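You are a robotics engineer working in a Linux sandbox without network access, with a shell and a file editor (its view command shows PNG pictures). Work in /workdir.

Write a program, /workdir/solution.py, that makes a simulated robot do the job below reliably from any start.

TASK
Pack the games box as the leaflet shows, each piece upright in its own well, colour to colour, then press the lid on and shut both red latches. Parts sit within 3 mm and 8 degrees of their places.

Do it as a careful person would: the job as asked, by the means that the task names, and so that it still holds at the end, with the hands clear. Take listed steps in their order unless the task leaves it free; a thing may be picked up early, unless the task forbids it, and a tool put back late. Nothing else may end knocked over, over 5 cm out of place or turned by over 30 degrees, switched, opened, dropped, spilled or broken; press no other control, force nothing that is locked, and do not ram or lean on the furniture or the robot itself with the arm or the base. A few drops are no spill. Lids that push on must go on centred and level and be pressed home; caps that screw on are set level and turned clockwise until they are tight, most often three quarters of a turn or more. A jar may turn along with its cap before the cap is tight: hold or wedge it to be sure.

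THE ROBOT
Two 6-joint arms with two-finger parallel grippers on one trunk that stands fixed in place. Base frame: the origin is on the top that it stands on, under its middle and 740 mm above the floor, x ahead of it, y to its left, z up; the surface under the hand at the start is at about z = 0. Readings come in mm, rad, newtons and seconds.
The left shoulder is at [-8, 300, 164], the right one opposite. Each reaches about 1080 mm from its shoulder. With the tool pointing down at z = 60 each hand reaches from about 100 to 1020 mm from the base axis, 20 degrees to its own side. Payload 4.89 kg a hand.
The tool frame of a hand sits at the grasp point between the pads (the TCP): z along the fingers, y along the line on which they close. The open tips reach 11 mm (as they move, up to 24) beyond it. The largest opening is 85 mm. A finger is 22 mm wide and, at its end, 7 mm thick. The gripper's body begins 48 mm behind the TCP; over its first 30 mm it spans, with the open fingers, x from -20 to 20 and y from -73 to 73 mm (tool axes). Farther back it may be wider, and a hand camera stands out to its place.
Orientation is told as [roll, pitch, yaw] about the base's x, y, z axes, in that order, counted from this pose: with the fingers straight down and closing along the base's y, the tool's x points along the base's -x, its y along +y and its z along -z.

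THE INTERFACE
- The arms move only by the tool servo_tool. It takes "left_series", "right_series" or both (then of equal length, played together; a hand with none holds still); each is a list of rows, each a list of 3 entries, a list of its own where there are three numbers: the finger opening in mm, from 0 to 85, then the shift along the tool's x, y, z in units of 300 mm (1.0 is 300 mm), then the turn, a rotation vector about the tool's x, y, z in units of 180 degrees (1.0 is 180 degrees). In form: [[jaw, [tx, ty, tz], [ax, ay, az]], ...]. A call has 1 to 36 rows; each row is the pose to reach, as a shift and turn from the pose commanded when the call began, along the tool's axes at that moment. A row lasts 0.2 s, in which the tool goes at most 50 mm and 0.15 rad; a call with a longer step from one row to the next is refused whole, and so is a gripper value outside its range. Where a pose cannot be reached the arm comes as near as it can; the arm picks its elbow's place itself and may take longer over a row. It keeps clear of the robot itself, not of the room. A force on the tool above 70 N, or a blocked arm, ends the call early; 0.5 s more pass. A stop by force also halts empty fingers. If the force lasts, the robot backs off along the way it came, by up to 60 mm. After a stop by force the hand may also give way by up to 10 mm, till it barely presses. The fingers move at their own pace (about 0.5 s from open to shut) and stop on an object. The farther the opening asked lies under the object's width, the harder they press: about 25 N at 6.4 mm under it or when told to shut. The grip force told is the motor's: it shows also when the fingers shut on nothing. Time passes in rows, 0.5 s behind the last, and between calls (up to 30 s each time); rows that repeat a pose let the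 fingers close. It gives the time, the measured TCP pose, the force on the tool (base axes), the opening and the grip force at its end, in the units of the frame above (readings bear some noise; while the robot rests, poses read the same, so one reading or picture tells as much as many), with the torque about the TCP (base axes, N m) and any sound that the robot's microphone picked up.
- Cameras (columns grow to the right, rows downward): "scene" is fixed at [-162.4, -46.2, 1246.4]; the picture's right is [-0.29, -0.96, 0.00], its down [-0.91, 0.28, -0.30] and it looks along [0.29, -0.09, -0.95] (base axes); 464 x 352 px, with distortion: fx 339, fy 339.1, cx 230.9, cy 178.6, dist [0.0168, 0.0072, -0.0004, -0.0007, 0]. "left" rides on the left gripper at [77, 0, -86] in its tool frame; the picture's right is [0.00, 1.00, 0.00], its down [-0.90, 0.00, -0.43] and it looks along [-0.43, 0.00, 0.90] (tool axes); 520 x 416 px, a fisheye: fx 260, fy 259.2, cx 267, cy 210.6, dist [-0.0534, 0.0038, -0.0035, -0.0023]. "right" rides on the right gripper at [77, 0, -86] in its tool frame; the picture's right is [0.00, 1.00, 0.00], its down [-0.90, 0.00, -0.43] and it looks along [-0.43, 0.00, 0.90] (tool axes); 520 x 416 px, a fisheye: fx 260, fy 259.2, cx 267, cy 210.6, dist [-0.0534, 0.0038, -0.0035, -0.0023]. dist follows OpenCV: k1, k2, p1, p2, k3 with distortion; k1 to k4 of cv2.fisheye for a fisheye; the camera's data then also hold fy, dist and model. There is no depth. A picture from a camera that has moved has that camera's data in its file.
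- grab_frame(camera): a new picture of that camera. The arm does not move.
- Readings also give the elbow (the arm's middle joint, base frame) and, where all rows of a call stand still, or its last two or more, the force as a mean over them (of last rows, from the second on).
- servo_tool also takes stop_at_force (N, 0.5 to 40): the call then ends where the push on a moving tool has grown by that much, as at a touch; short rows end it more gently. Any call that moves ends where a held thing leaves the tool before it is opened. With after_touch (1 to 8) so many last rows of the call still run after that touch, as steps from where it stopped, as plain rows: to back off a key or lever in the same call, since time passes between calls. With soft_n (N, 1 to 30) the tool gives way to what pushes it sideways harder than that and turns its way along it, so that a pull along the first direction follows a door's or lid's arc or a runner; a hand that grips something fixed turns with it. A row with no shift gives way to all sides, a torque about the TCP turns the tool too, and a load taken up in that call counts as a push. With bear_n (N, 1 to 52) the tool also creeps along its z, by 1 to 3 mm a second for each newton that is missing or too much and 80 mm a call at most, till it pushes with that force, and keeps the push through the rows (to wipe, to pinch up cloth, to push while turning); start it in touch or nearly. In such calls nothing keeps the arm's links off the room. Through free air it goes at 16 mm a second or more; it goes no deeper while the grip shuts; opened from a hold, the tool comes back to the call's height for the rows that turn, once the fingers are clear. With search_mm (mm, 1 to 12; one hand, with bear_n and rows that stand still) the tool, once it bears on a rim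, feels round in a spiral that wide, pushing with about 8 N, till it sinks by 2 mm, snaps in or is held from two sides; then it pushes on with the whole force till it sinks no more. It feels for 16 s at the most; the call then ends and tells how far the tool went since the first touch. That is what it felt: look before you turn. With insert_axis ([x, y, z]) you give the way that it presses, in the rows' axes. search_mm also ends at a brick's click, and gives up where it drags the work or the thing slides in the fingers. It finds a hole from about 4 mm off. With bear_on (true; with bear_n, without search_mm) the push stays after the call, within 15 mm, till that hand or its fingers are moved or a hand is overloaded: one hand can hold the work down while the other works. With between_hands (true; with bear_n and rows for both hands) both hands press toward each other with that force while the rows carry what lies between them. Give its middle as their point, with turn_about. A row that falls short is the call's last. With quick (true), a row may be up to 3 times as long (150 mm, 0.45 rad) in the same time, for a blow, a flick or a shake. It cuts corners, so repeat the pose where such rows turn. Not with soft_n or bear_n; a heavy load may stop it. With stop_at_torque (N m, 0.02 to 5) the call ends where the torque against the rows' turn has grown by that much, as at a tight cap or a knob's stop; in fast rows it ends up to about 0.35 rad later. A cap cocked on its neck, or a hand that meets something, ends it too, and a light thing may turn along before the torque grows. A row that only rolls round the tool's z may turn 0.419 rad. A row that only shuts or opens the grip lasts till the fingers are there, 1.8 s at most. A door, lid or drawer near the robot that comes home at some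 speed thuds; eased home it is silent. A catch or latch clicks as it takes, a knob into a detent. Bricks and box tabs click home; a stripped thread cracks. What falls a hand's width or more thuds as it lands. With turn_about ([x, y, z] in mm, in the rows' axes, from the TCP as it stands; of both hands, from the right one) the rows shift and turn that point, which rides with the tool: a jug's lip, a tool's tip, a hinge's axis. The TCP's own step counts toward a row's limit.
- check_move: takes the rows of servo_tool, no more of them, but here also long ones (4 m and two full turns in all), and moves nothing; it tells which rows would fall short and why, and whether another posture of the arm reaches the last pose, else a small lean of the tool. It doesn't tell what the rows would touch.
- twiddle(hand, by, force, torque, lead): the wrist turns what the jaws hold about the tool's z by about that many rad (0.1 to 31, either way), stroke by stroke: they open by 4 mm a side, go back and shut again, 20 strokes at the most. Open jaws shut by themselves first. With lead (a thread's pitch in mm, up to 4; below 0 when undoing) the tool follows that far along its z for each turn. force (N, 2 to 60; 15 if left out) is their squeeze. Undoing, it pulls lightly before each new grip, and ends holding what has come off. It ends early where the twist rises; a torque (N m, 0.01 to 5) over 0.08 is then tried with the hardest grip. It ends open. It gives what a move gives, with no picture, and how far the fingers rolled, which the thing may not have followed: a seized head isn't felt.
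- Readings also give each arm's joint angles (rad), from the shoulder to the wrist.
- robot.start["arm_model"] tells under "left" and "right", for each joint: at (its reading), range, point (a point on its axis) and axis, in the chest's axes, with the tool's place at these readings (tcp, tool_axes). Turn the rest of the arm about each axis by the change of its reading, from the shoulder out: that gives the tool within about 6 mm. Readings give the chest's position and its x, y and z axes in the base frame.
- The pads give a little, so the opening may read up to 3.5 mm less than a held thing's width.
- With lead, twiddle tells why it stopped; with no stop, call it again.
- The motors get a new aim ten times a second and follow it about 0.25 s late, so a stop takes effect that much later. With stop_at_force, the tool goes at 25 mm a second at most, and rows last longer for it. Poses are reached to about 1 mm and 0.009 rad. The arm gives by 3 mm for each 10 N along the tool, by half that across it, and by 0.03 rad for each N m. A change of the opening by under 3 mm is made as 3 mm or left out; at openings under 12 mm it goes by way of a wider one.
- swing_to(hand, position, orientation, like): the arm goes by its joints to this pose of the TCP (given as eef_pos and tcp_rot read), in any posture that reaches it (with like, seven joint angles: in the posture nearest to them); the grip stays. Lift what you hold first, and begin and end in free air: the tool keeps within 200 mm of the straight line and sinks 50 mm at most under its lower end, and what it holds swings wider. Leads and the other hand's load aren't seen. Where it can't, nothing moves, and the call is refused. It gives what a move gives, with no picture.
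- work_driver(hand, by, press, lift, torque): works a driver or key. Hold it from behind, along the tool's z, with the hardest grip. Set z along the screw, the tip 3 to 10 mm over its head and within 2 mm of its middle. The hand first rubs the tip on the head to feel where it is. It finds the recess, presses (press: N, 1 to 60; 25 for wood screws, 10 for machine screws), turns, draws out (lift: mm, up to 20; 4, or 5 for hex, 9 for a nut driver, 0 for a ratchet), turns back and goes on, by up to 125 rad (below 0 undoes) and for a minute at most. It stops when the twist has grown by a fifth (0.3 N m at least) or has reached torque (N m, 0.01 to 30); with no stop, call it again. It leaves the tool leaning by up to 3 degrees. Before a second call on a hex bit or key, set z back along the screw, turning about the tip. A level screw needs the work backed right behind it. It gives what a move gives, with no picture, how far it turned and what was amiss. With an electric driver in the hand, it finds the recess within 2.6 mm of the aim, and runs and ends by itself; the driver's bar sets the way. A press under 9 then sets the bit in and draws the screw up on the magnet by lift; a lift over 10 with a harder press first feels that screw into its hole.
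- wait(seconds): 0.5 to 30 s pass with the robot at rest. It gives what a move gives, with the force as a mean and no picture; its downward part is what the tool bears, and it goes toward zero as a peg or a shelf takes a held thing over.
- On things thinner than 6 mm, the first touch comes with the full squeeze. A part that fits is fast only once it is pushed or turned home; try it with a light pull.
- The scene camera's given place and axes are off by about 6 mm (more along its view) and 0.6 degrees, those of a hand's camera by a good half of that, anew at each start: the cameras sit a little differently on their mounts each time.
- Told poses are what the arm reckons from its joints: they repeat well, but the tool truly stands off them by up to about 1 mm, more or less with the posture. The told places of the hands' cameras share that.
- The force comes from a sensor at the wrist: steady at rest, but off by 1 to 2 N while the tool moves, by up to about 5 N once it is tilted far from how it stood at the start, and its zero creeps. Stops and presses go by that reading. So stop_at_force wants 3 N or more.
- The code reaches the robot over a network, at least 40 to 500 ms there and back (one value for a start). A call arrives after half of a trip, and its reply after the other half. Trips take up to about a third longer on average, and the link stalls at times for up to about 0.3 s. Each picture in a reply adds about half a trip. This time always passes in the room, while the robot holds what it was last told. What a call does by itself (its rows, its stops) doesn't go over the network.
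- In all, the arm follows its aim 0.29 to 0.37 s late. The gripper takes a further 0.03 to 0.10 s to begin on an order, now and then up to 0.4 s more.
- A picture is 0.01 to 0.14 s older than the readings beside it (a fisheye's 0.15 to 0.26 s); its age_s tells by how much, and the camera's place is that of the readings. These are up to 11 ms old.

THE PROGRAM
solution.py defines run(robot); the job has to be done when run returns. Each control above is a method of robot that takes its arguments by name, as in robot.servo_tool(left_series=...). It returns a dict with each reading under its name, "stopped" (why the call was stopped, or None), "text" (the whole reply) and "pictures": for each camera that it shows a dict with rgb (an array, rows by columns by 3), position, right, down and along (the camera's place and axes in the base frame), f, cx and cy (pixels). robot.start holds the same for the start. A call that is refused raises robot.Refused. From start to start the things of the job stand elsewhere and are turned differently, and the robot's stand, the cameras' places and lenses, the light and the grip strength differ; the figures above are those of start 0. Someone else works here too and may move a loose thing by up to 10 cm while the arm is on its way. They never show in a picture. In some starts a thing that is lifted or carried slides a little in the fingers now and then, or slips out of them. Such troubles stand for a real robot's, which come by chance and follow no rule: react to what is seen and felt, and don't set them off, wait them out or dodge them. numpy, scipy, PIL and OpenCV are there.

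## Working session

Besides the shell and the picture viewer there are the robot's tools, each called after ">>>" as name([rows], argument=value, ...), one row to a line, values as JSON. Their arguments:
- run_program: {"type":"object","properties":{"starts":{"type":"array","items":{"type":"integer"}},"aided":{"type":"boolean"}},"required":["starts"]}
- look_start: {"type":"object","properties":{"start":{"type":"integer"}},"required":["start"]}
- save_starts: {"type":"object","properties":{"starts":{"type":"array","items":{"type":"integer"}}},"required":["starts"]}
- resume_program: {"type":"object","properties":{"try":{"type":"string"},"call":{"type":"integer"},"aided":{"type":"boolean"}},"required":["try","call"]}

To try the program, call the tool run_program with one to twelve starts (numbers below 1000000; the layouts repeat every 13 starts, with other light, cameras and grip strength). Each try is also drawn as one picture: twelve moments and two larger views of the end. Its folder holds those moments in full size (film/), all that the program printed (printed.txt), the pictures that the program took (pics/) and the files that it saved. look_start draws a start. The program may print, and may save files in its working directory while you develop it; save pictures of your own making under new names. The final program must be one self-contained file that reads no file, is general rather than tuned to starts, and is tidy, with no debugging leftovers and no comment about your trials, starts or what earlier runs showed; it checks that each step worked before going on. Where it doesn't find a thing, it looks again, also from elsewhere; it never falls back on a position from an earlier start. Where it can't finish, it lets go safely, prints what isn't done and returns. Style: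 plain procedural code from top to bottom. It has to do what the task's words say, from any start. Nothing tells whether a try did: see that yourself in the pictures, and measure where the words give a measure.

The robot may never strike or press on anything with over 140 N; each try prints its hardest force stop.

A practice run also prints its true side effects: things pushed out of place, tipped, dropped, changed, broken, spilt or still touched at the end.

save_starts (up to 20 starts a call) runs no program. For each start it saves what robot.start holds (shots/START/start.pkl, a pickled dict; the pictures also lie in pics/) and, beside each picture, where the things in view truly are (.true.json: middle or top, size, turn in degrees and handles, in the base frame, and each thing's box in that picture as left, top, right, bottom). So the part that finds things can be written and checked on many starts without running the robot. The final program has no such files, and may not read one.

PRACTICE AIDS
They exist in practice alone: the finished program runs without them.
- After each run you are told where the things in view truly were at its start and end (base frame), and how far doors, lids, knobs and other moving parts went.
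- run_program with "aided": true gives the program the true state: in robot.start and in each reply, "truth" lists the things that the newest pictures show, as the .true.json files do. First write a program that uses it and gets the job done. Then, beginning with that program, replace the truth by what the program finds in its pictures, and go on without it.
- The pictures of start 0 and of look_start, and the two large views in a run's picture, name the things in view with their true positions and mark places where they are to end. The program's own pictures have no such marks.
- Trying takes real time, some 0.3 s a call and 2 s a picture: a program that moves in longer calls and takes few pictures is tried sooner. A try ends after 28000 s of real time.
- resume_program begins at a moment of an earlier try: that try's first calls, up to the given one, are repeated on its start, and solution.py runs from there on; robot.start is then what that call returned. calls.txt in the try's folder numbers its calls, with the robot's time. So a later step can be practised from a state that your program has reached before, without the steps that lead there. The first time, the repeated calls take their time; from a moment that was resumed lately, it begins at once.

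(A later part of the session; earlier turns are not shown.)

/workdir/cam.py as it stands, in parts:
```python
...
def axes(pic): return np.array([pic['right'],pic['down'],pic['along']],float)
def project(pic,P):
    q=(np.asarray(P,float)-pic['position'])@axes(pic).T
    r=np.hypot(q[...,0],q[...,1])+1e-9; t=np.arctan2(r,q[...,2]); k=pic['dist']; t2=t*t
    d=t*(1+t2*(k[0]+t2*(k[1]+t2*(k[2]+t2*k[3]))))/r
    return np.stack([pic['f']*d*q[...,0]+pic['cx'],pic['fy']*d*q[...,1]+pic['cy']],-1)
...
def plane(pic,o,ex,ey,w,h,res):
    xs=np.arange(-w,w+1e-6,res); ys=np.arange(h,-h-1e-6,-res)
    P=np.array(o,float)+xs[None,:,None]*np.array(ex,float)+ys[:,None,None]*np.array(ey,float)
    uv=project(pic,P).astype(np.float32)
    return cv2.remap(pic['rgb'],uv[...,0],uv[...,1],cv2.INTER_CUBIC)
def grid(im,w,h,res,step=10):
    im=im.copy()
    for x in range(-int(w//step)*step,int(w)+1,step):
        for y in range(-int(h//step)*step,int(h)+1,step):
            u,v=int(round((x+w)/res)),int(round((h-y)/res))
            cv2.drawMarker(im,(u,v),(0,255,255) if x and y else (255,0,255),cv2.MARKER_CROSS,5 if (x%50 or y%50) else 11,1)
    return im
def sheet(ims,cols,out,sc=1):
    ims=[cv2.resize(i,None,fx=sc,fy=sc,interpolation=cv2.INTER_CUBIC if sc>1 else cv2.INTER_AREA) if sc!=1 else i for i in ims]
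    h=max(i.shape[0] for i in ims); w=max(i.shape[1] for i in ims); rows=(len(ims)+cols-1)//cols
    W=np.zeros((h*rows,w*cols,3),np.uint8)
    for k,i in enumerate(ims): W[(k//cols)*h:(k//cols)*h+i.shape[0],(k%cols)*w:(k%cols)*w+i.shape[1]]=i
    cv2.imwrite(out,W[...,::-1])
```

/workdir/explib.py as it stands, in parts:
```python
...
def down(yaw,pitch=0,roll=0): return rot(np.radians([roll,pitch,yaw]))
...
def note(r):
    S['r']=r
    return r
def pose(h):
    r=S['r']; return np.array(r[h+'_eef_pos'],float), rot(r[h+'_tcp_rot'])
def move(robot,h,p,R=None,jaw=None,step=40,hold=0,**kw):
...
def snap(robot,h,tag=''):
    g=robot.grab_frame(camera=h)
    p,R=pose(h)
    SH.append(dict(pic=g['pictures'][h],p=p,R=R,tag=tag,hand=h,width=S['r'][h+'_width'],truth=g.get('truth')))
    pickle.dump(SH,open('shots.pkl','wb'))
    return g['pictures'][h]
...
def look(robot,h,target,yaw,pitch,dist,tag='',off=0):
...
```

View /workdir/v/a.png

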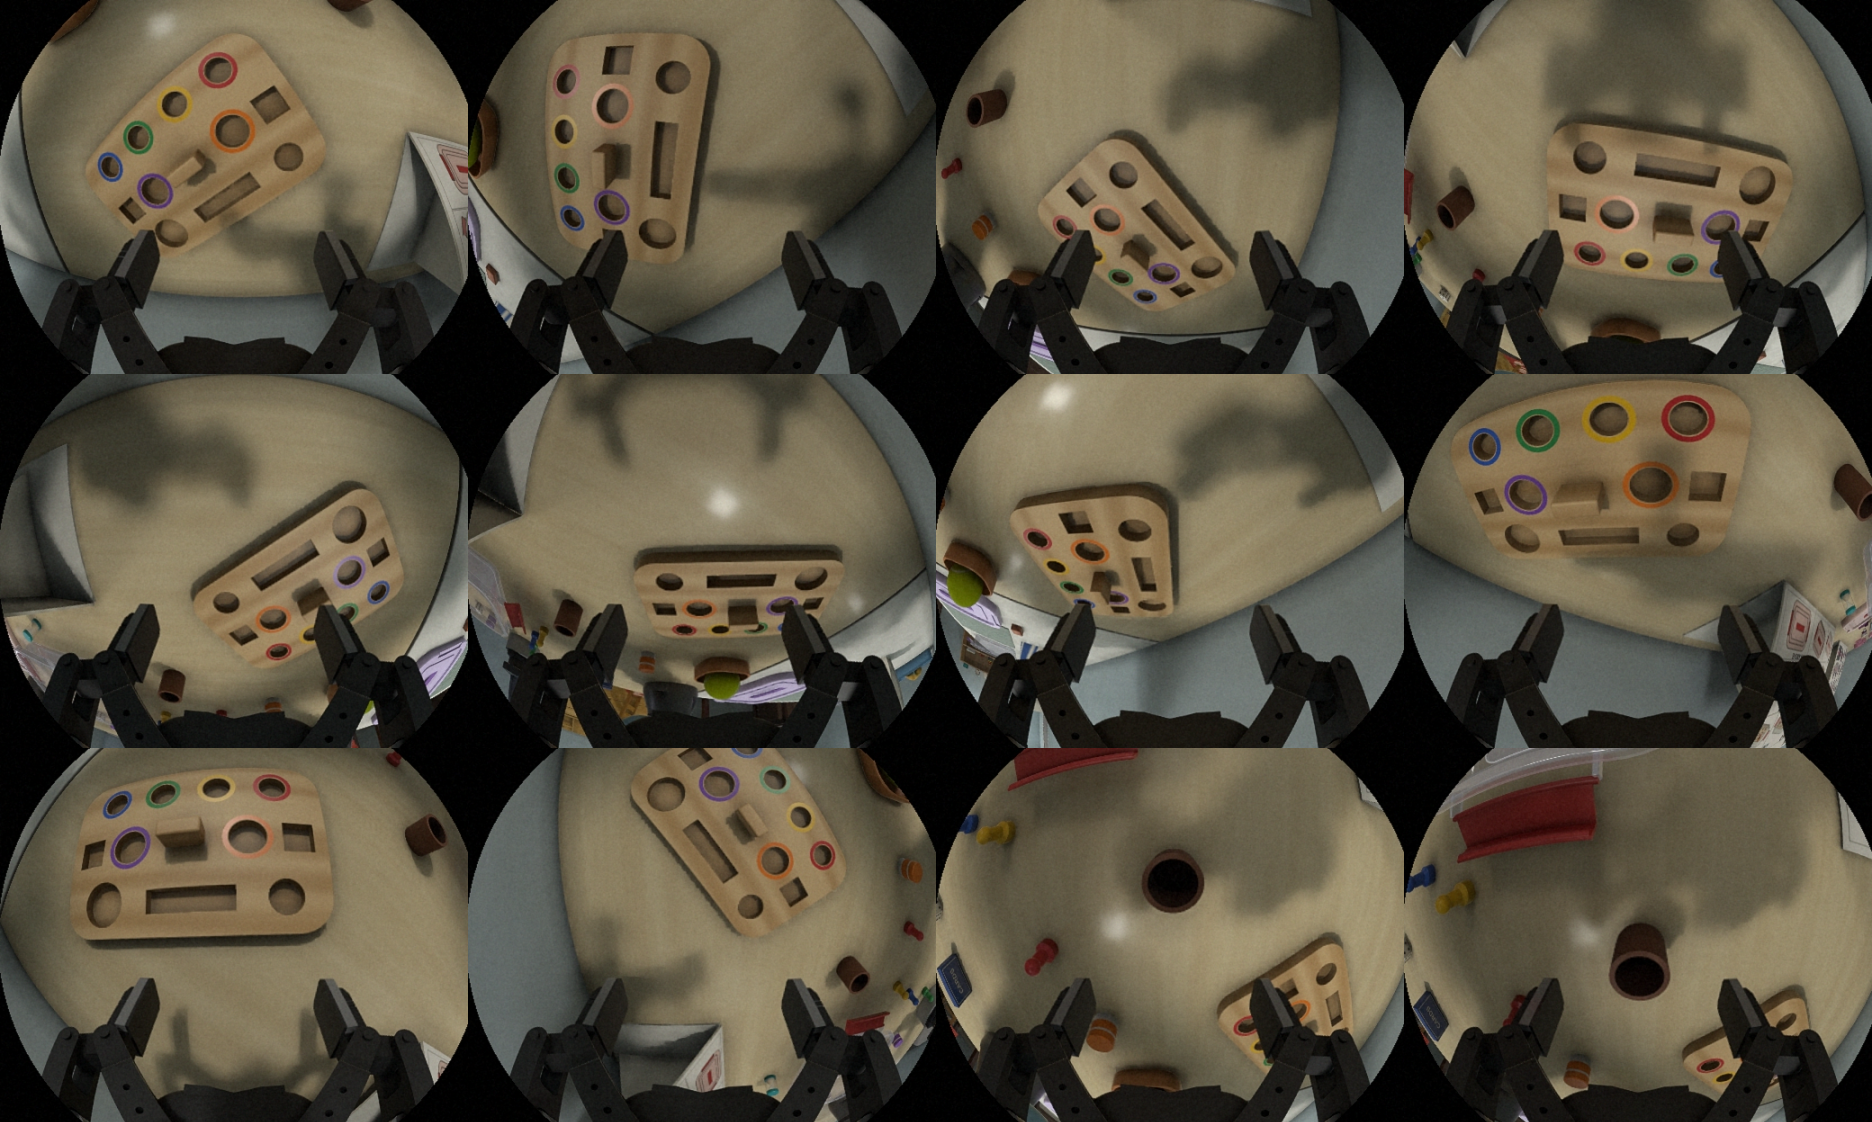

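```bash
cd /workdir; cat > m1.py <<'E'
from cam import *
S=pickle.load(open('runs/004_start4/shots.pkl','rb'))
a=np.radians(-53); ex=[np.cos(a),np.sin(a),0]; ey=[-np.sin(a),np.cos(a),0]
ims=[grid(plane(S[i]['pic'],[492,-285,16],ex,ey,115,80,0.25),115,80,0.25) for i in (0,3,7,8)]
sheet(ims,2,'v/a.png')
E
python3 m1.py
```

```text
(no output)
```

View /workdir/v/a.png

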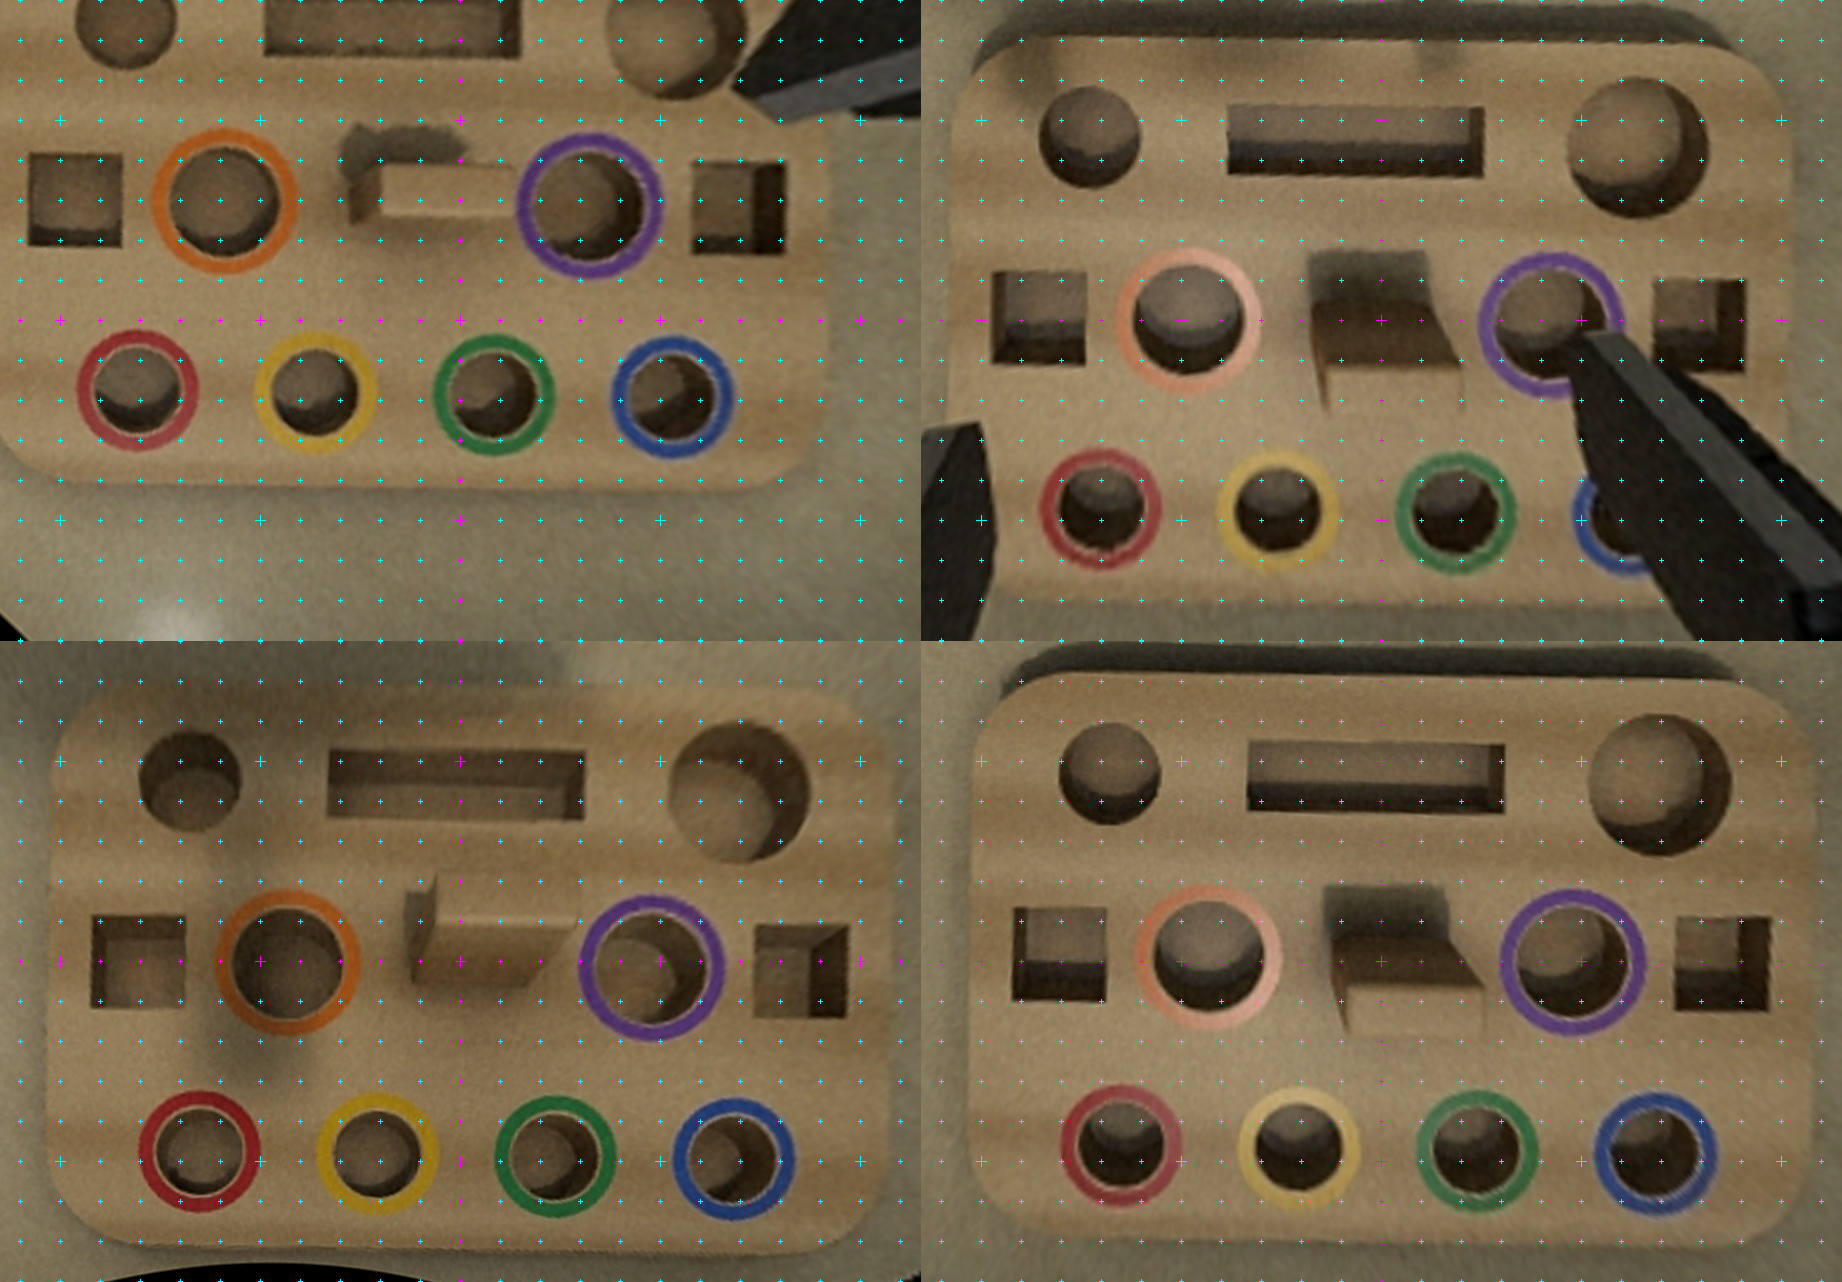

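```bash
cd /workdir; cat > m2.py <<'E'
from cam import *
from scipy.optimize import least_squares
from scipy.spatial.transform import Rotation as Rot
from scipy.ndimage import gaussian_filter1d
S=pickle.load(open('runs/004_start4/shots.pkl','rb'))
def corr(pic,m):
    A=axes(pic); q=dict(pic); q['position']=pic['position']+m[:3]@A
    B=Rot.from_rotvec(m[3:6]).as_matrix().T@A
    q['right'],q['down'],q['along']=B; return q
names=['red','yellow','green','blue','orange','purple','timer','shaker']
geo=dict(red=[-67,-48,11,15.2],yellow=[-22.3,-48,11,15.2],green=[22.3,-48,11,15.2],blue=[67,-48,11,15.2],orange=[-45.5,0,14,18.2],purple=[45.5,0,14,18.2],timer=[-70,46,12.7],shaker=[68,44,17.7],dieA=[-83,0,11.8,11.8],dieB=[83,0,11.8,11.8],card=[-3,45,32,8.8])
col=dict(red=(150,40,40),yellow=(170,135,30),green=(40,110,50),blue=(40,60,130),orange=(170,90,30),purple=(85,45,120))
keys=list(geo); g0=np.concatenate([geo[k] for k in keys]).astype(float)
def model(g):
    P=[];N=[];W=[];i=0
    for k in keys:
        v=g[i:i+len(geo[k])]; i+=len(geo[k])
        if k in names:
            t=np.linspace(0,2*np.pi,32,endpoint=False); n=np.c_[np.cos(t),np.sin(t)]
            P.append(v[:2]+v[2]*n);N.append(n);W.append(np.ones((32,3))/3)
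            if k in col:
                w=np.log([150,120,80])-np.log(col[k]); w-=w.mean(); w/=np.linalg.norm(w)
                P.append(v[:2]+v[3]*n);N.append(n);W.append(np.tile(w,(32,1)))
        else:
            for n in np.array([[1,0],[-1,0],[0,1],[0,-1]]):
                t=np.linspace(-.7,.7,8)[:,None]*n[::-1]+n
                P.append(v[:2]+t*v[2:4]);N.append(np.tile(n,(8,1)));W.append(np.ones((8,3))/3)
    return np.vstack(P),np.vstack(N),np.vstack(W)
def world(P,x):
    c,s=np.cos(x[2]),np.sin(x[2]); return np.c_[P@np.array([[c,s],[-s,c]])+x[:2],np.full(len(P),x[3])]
idx=[1,2,3,4,5,7,8,9,6]
x=np.r_[np.zeros(6),492,-285,np.radians(-53.7),16,g0,np.zeros(3*len(idx))]
ng=len(g0)
def cam(j,x):
    q=corr(S[idx[j]]['pic'],x[:6]); q['position']=q['position']+x[10+ng+3*j:13+ng+3*j]; return q
for it,rng in enumerate((6,4,3,2,2,2,2)):
    obs=[]
    P,N,W=model(x[10:10+ng])
    for j,i in enumerate(idx):
        q=cam(j,x); T=np.c_[-N[:,1],N[:,0]]
        u=project(q,world(P,x[6:10])); t=project(q,world(P+.1*T,x[6:10]))-u; nn=project(q,world(P+.1*N,x[6:10]))-u
        n=np.c_[t[:,1],-t[:,0]]; n/=np.linalg.norm(n,axis=1)[:,None]; n*=np.sign((n*nn).sum(1))[:,None]
        s=np.arange(-rng-1,rng+1.01,.25); uv=(u[:,None]+s[None,:,None]*n[:,None]).astype(np.float32)
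        im=S[i]['pic']['rgb'].astype(np.float32)
        pr=cv2.remap(im,uv[...,0],uv[...,1],cv2.INTER_CUBIC)
        lum=W.sum(1)>.5
        f=np.where(lum[:,None],pr.mean(2)/(pr.mean(2).max(1,keepdims=True)+5),(np.log(np.maximum(pr,0)+20)*W[:,None]).sum(2))
        d=gaussian_filter1d(f,2.5,axis=1,order=1,mode='nearest')*4
        k=d[:,4:-4].argmax(1)+4; r=np.arange(len(k)); a,b,c=d[r,k-1],d[r,k],d[r,k+1]
        off=s[k]+.25*np.clip(.5*(a-c)/(a-2*b+c-1e-9),-1,1)
        ok=(b>.06)&(b>=a)&(b>=c)&(pr.mean(2).max(1)>70)
        obs.append((u+off[:,None]*n,n,ok,np.clip(b/.15,0,1)))
    def res(x):
        P,N,W=model(x[10:10+ng]); Q=world(P,x[6:10])
        out=[(((project(cam(j,x),Q)-o[0])*o[1]).sum(1)*o[3])[o[2]] for j,o in enumerate(obs)]
        g=x[10:10+ng]
        return np.concatenate(out+[x[:3]/30,x[3:6]*5,(g-g0)*(.05 if it>1 else 5),x[10+ng:]*1.0,[10*(g[16]+g[20]),10*(g[17]+g[21]),10*(g[17]-g[21])]])
    r=least_squares(res,x,loss='soft_l1',f_scale=.3,x_scale='jac'); x=r.x
    print(it,np.round(x[:3],2),np.round(np.degrees(x[3:6]),2),np.round(x[6:8],2),np.degrees(x[8]).round(2),x[9].round(2),np.median(abs(r.fun)).round(3),len(r.fun))
i=10
for k in keys: print(k,x[i:i+len(geo[k])].round(2)); i+=len(geo[k])
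print(x[10+ng:].reshape(-1,3).round(2))
np.save('m4.npy',x)
E
time python3 m2.py
```

```text
0 [ 1.85 -1.03  0.08] [-0.13  0.28 -0.15] [ 491.34 -285.44] -53.56 14.36 0.21 4522
1 [ 1.89 -0.94  0.27] [-0.1   0.27 -0.12] [ 491.37 -285.41] -53.61 14.35 0.157 4437
2 [ 1.8  -1.31  2.96] [-0.11  0.28 -0.11] [ 491.85 -284.6 ] -53.67 14.02 0.149 4446
3 [ 1.79 -1.26  2.92] [-0.1   0.28 -0.13] [ 491.86 -284.62] -53.66 14.05 0.144 4438
4 [ 1.8  -1.26  2.93] [-0.09  0.28 -0.13] [ 491.86 -284.62] -53.66 14.05 0.144 4442
5 [ 1.8  -1.26  2.92] [-0.09  0.28 -0.13] [ 491.86 -284.62] -53.66 14.05 0.144 4443
6 [ 1.8  -1.25  2.93] [-0.09  0.28 -0.13] [ 491.86 -284.62] -53.66 14.05 0.144 4442
red [-66.06 -47.1   10.45  14.91]
yellow [-22.04 -46.98  10.71  15.01]
green [ 22.02 -47.    10.46  14.78]
blue [ 66.15 -46.97  10.33  14.89]
orange [-45.08   0.    13.66  18.01]
purple [45.08 -0.   13.43 17.98]
timer [-70.18  45.02  12.67]
shaker [66.02 44.19 17.67]
dieA [-8.209e+01 -2.000e-02  1.171e+01  1.170e+01]
dieB [8.202e+01 8.000e-02 1.168e+01 1.169e+01]
card [-4.11 45.07 31.85  8.81]
[[-0.12  0.15 -0.16]
 [ 0.04 -0.1   0.03]
 [-0.18 -0.07 -0.07]
 [-0.17  0.28  0.13]
 [ 0.2  -0.14  0.2 ]
 [ 0.03 -0.05 -0.27]
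 [-0.04 -0.23 -0.04]
 [ 0.05 -0.03 -0.01]
 [ 0.2   0.3   0.16]]
real	0m10.100s
user	0m13.285s
sys	0m1.095s
```

```bash
cd /workdir; cat >> cam.py <<'E'
from scipy.spatial.transform import Rotation as Rot
def corr(pic,m):
    A=axes(pic); q=dict(pic); q['position']=pic['position']+m[:3]@A
    B=Rot.from_rotvec(m[3:6]).as_matrix().T@A
    q['right'],q['down'],q['along']=B; return q
E
python3 -c "
from cam import *
S=pickle.load(open('runs/004_start4/shots.pkl','rb'))
sheet([S[i]['pic']['rgb'] for i in (15,16,17,18,19,20,21,22,32)],3,'v/a.png',1.2)
"
```

```text
(no output)
```

View /workdir/v/a.png

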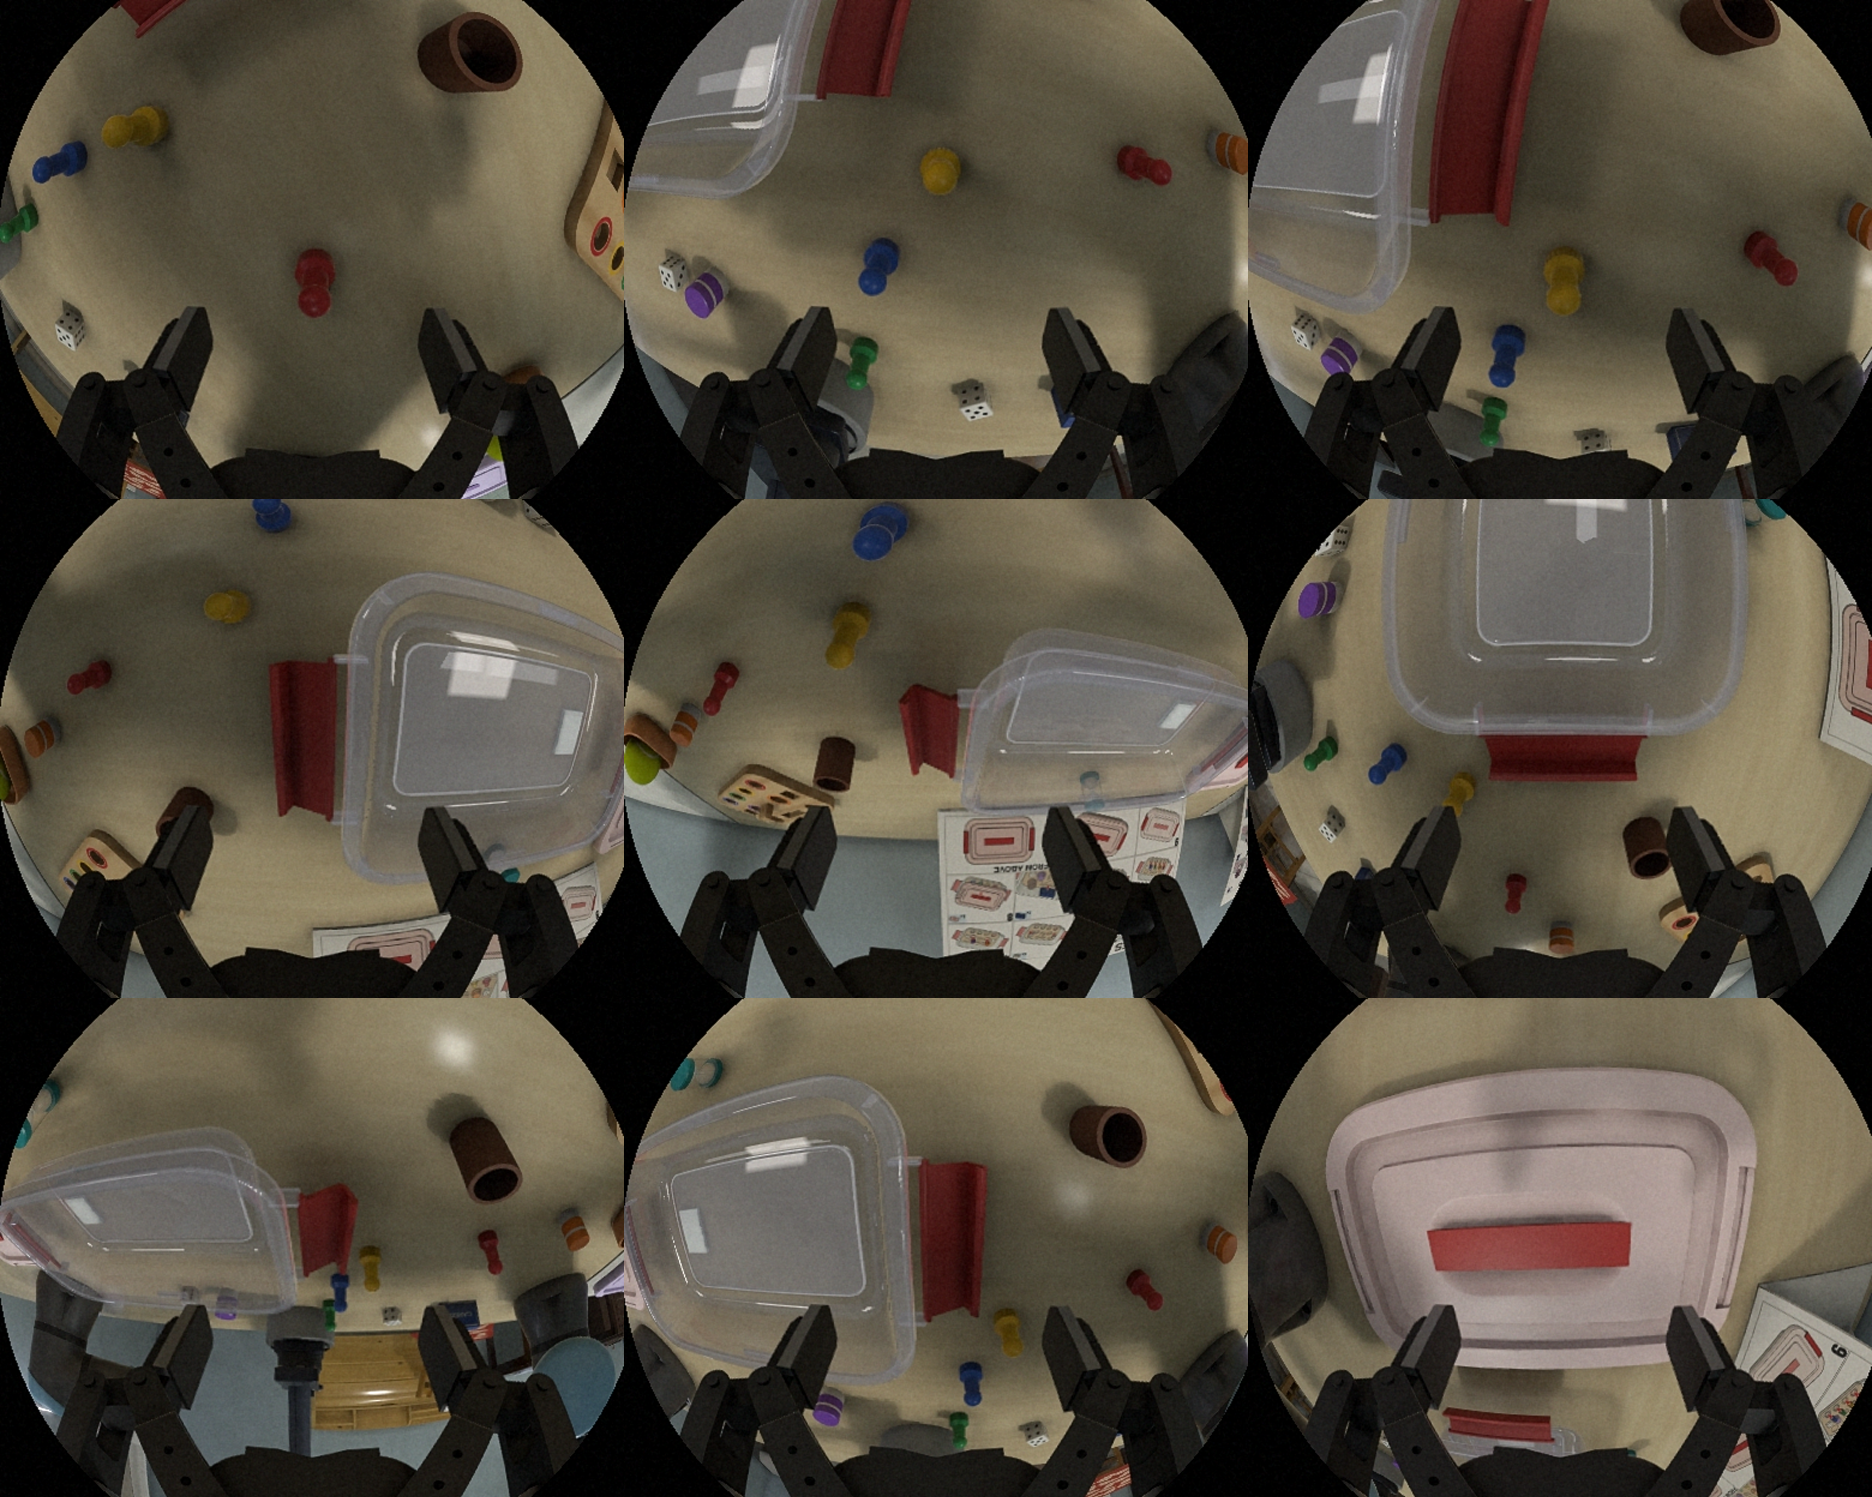

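```bash
cd /workdir; cat > m3.py <<'E'
from cam import *
S=pickle.load(open('runs/004_start4/shots.pkl','rb')); m=np.load('m4.npy')[:6]
C=[corr(s['pic'],m) for s in S]
def g(im): return (255*(im/255.)**.6).astype(np.uint8)
ims=[]
# latch end profile, origin pivot (y=-17,z=38), horizontal = outward
for i,x in ((19,276-44),(21,276+44),(18,276-44)):
    ims.append(grid(g(plane(C[i],[x,-17,38],[0,-1,0],[0,0,1],40,40,.13)),40,40,.13))
for i in (18,20,22):
    ims.append(grid(g(plane(C[i],[276,-17,38],[0,-1,0],[1,0,0],50,50,.165)),50,50,.165))
sheet(ims,3,'v/a.png')
ims=[]
a=np.radians(-178); ex=[np.cos(a),np.sin(a),0]; ey=[-np.sin(a),np.cos(a),0]
ims.append(grid(plane(C[32],[310,425,19],ex,ey,145,105,.31),145,105,.31))
import json
from PIL import Image
p=json.load(open('runs/003_start4/pics/027_left.json')); p['rgb']=np.array(Image.open('runs/003_start4/pics/027_left.png').convert('RGB')); p['position']=np.array(p['position'])
ims.append(grid(plane(corr(p,m),[310,425,19],ex,ey,145,105,.31),145,105,.31))
ims.append(grid(g(plane(C[23],[276,120,58],[0,-1,0],[1,0,0],145,105,.31)),145,105,.31))
ims.append(grid(g(plane(C[25],[276,120,2],[0,-1,0],[1,0,0],145,105,.31)),145,105,.31))
sheet(ims,2,'v/b.png')
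E
python3 m3.py
```

```text
(no output)
```

View /workdir/v/a.png

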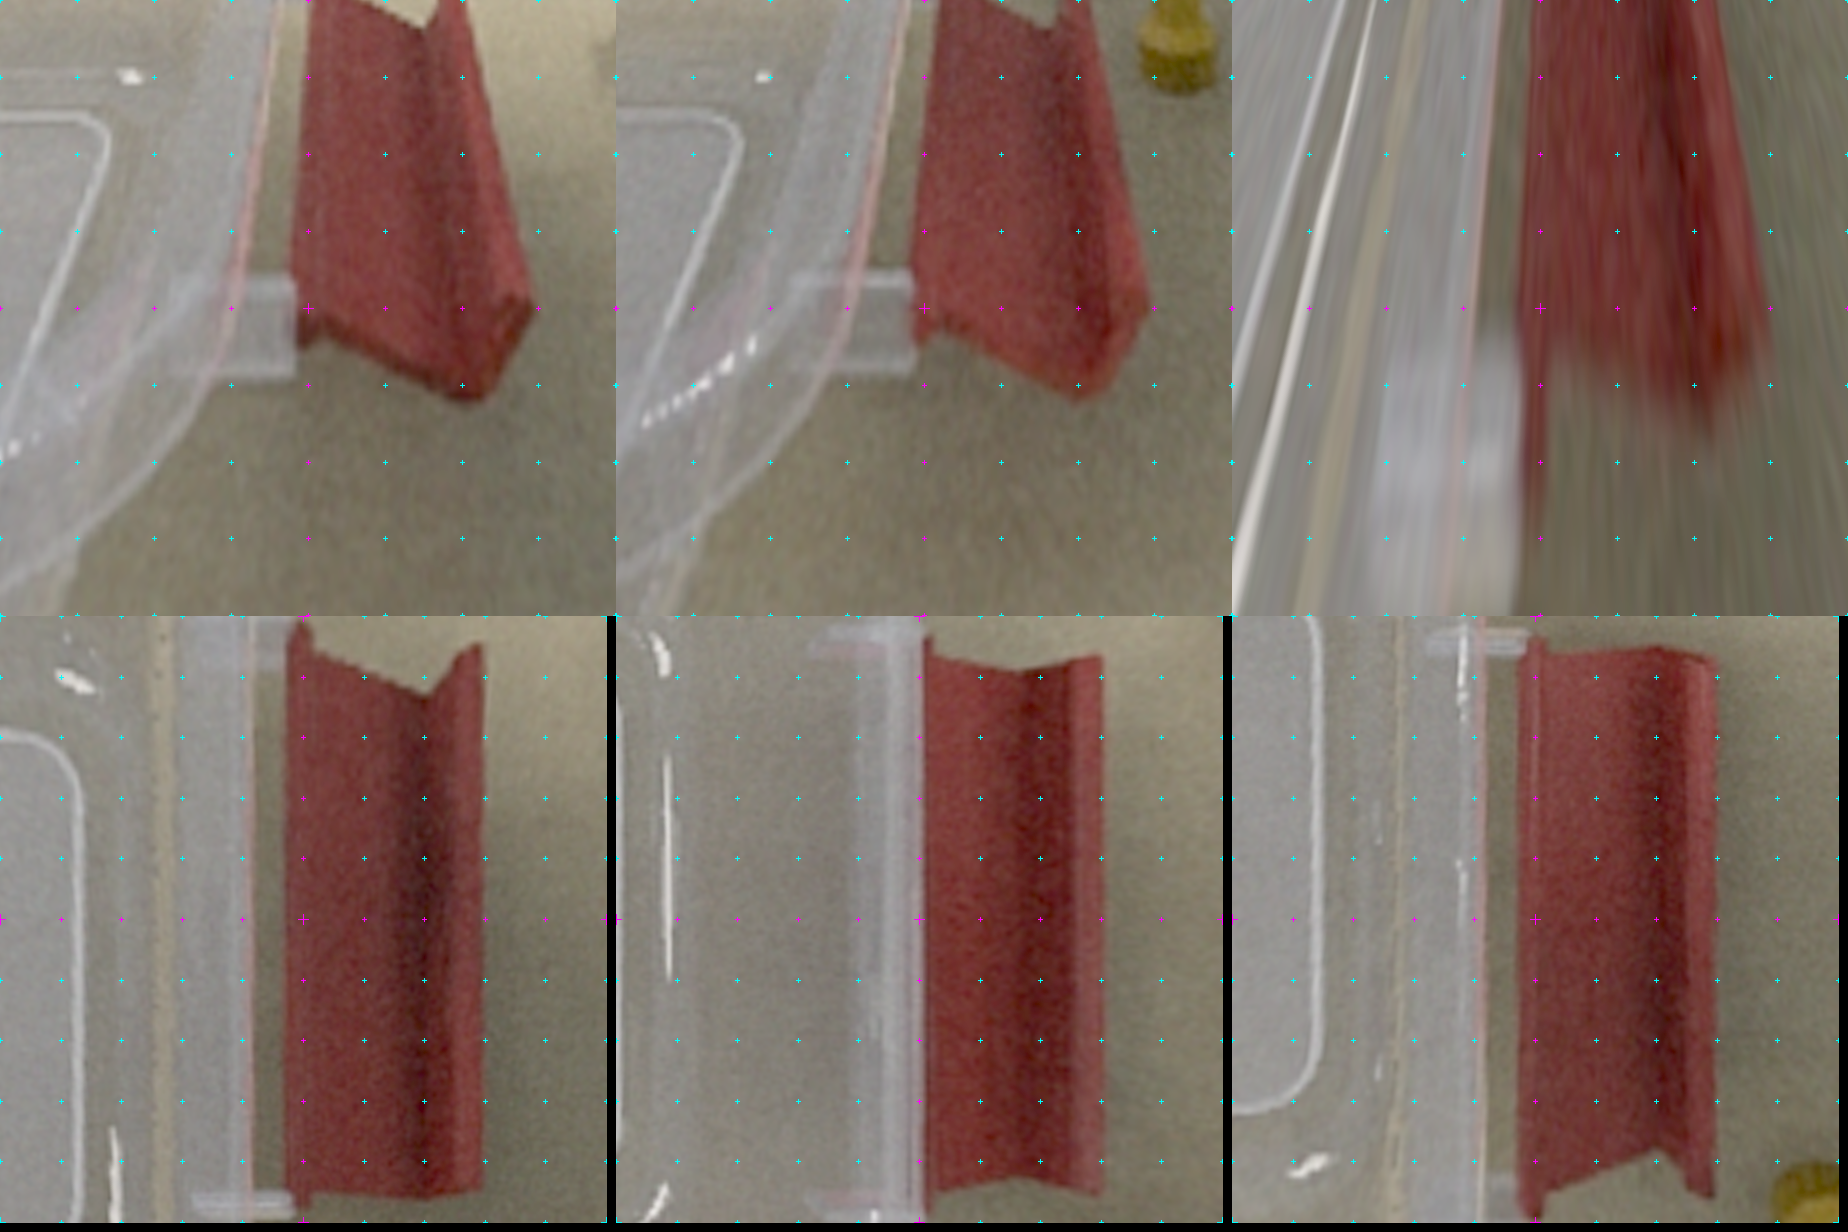

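View /workdir/v/b.png

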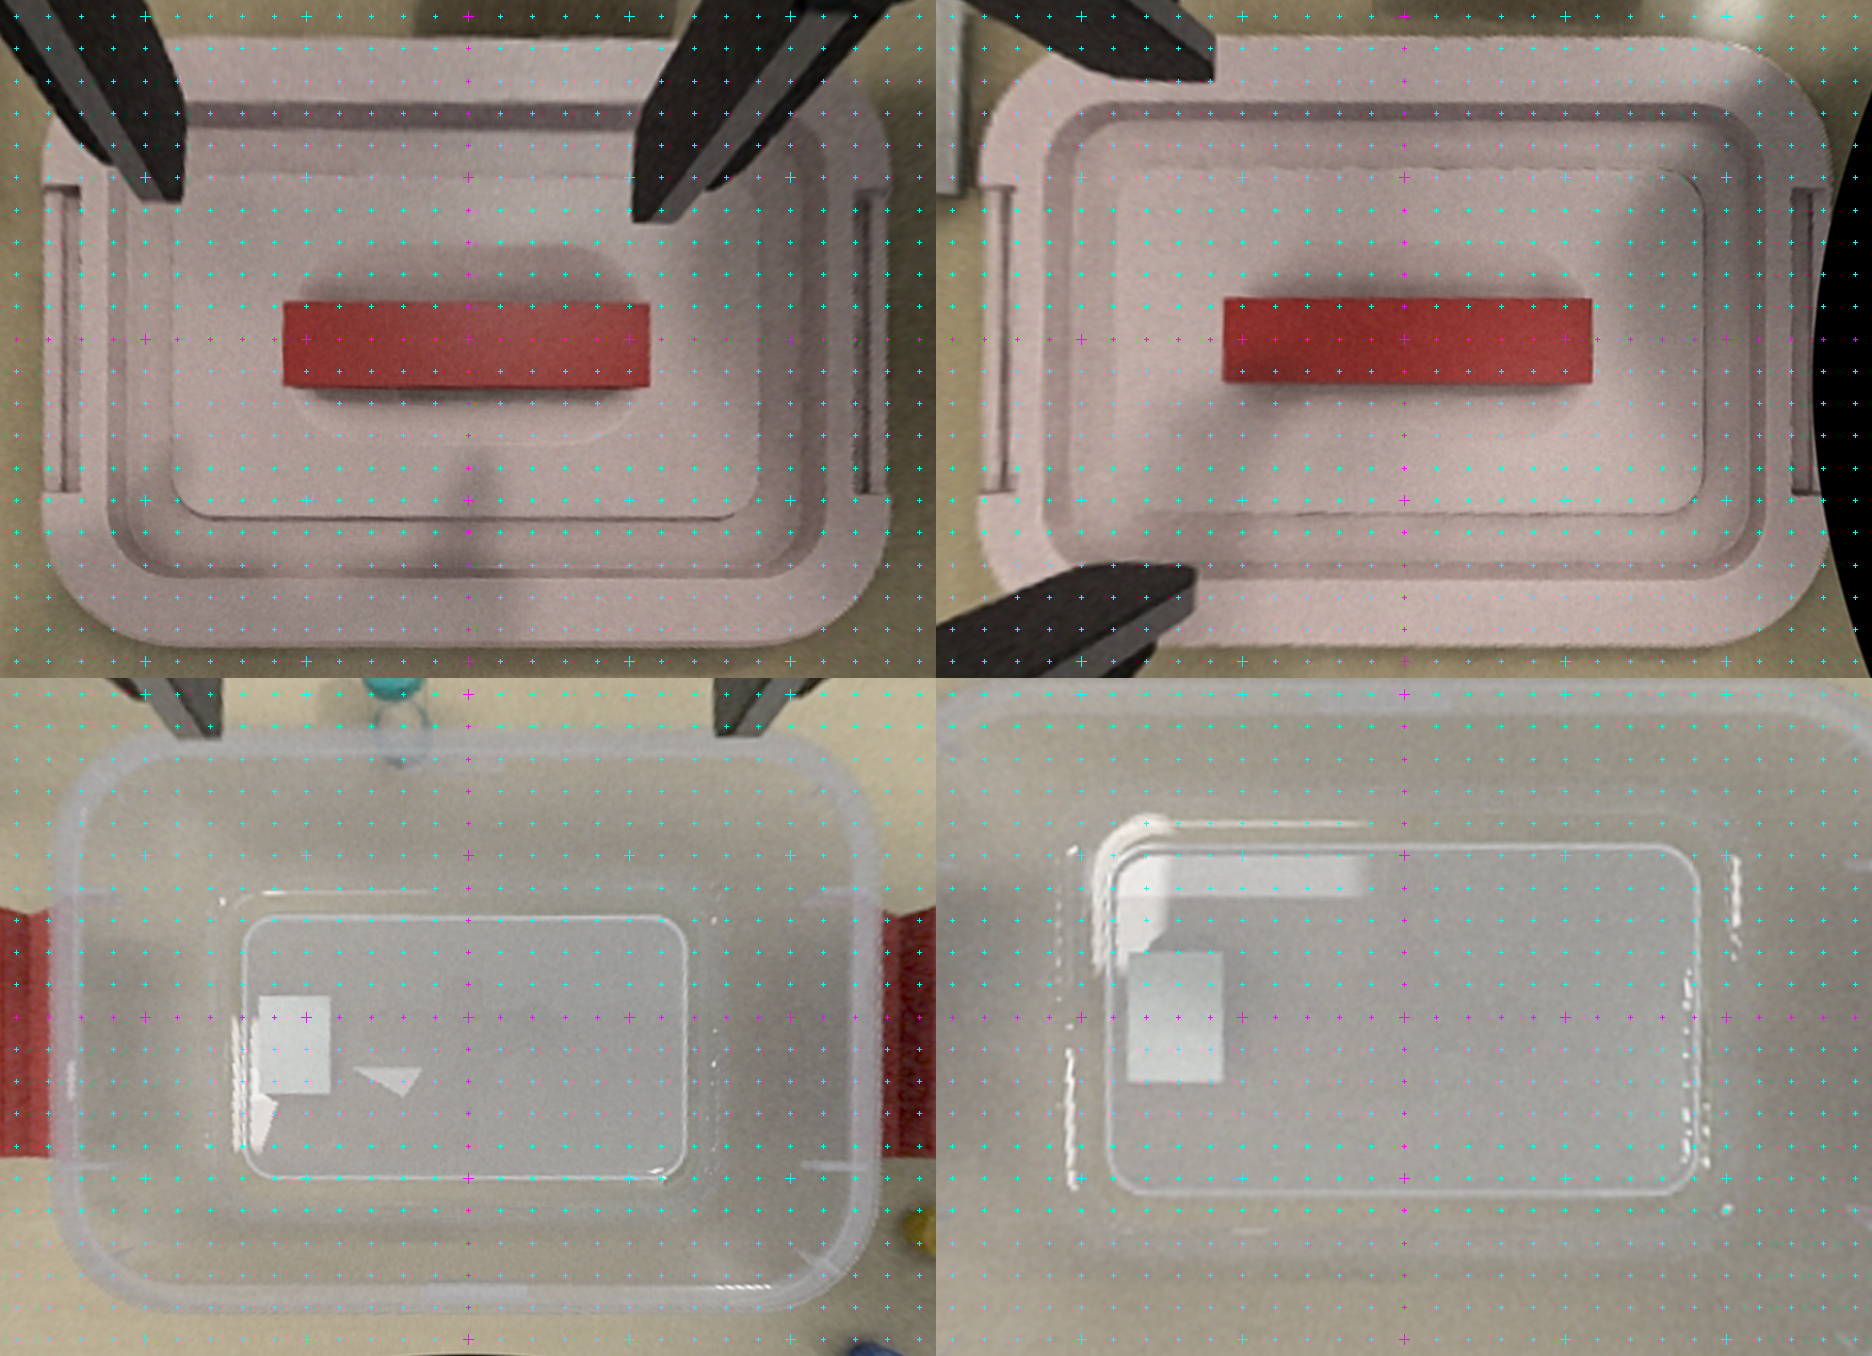

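```bash
cd /workdir; cat >> explib.py <<'E'
def rel(robot,h,rows,**kw):
    r=note(robot.servo_tool(**{h+'_series':rows},**kw))
    print('rel',rows[-1],'->',r[h+'_eef_pos'],r[h+'_tcp_rot'],'w',r[h+'_width'],'g',r[h+'_gripper_force'],'F',r[h+'_wrist_force'],r['stopped'],r['clock'])
    return r
def park(robot,h):
    s=1 if h=='left' else -1
    b=np.array([60,420.*s]); p,R=pose(h)
    a0=np.arctan2(p[1]-b[1],p[0]-b[0]); y0=S['r'][h+'_tcp_rot'][2]
    move(robot,h,[p[0],p[1],360])
    for a in np.linspace(a0,s*np.radians(135),5)[1:]:
        move(robot,h,[b[0]+450*np.cos(a),b[1]+450*np.sin(a),360],down(np.degrees(y0+a-a0)),step=48)
    print(S['r'][h+'_joint angles'])
def check(robot,h,pts):
    p0,Ra=pose(h)
    rows=[[85,list(Ra.T@(np.array(p,float)-p0)/300),list(Rot.from_matrix(Ra.T@R).as_rotvec()/np.pi)] for p,R in pts]
    r=robot.check_move(**{h+'_series':rows})
    print('CHECK',[list(p) for p,R in pts],{k:v for k,v in r.items() if k not in('truth','pictures')})
E
cat explib.py > solution.py; cat >> solution.py <<'E'
def run(robot):
    note(robot.start)
    park(robot,'right')
    robot.grab_frame(camera='scene')
    h='left'
    move(robot,h,[380,300,200],down(0),jaw=0)
    check(robot,h,[([300,0,200],down(-60)),([161,-368,200],down(-60)),([161,-368,45],down(-60))])
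    check(robot,h,[([300,0,200],down(-60)),([161,-368,200],down(-150)),([161,-368,45],down(-150))])
    check(robot,h,[([300,0,200],down(-60)),([60,0,200],down(-150)),([-50,0,200],down(-150))])
    check(robot,h,[([300,0,200],down(-60)),([150,-200,200],down(-150)),([-31,-221,200],down(-90)),([-31,-221,45],down(-90))])
    check(robot,h,[([281,408,200],down(0)),([281,408,35],down(0))])
    check(robot,h,[([281,408,200],down(150)),([281,408,35],down(170))])
    check(robot,h,[([281,408,200],down(0)),([1281,408,35],down(0))])
    move(robot,h,[420,300,45],down(0),hold=2)
    for k in range(3): rel(robot,h,[[0,[0,0,0],[0,0,0]]])
    for k in range(5): rel(robot,h,[[0,[.3/300,0,0],[0,0,0]]]*2)
    for k in range(5): rel(robot,h,[[0,[-.3/300,0,0],[0,0,0]]]*2)
    for k in range(3): rel(robot,h,[[0,[0,2/300,0],[0,0,0]]]*2)
    r=move(robot,h,[420,300,15],down(0),step=2,stop_at_force=3); print(r['text'])
    rel(robot,h,[[0,[0,0,0],[0,0,0]]]*2)
    rel(robot,h,[[0,[0,0,-5/300],[0,0,0]]]*2)
    for xy in ([310,425],[310,445],[310,460],[310,490],[310,510]):
        move(robot,h,pose(h)[0]*[1,1,0]+[0,0,60])
        move(robot,h,xy+[55],down(0))
        r=move(robot,h,xy+[15],down(0),step=2,stop_at_force=3)
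    move(robot,h,[310,500,150],down(0),jaw=85)
    move(robot,h,[330,300,150],down(90))
    look(robot,h,[310,425,20],90,-45,215,'lid',0)
    look(robot,h,[310,425,20],60,-45,215,'lid',0)
    move(robot,h,[330,250,200],down(0))
    look(robot,h,[404,145,21],0,0,180,'timer',0)
    move(robot,h,[330,50,200],down(-90))
    move(robot,h,[230,0,150],down(-179),hold=2); snap(robot,h,'mast')
    move(robot,h,[230,0,150],down(-179,-40),hold=2); snap(robot,h,'mast')
    move(robot,h,[200,-150,150],down(-179),hold=2)
    look(robot,h,[43,-230,21],-179,0,170,'card',5)
    look(robot,h,[29,-132,21],-150,0,170,'die',5)
    move(robot,h,[100,-200,150],down(-220,-40),hold=2); snap(robot,h,'mast')
    move(robot,h,[273,-268,150],down(-90))
    look(robot,h,[273,-268,17],-90,0,150,'orange',5)
    look(robot,h,[273,-268,17],-90,-30,165,'orange',5)
E
```

```text
(no output)
```

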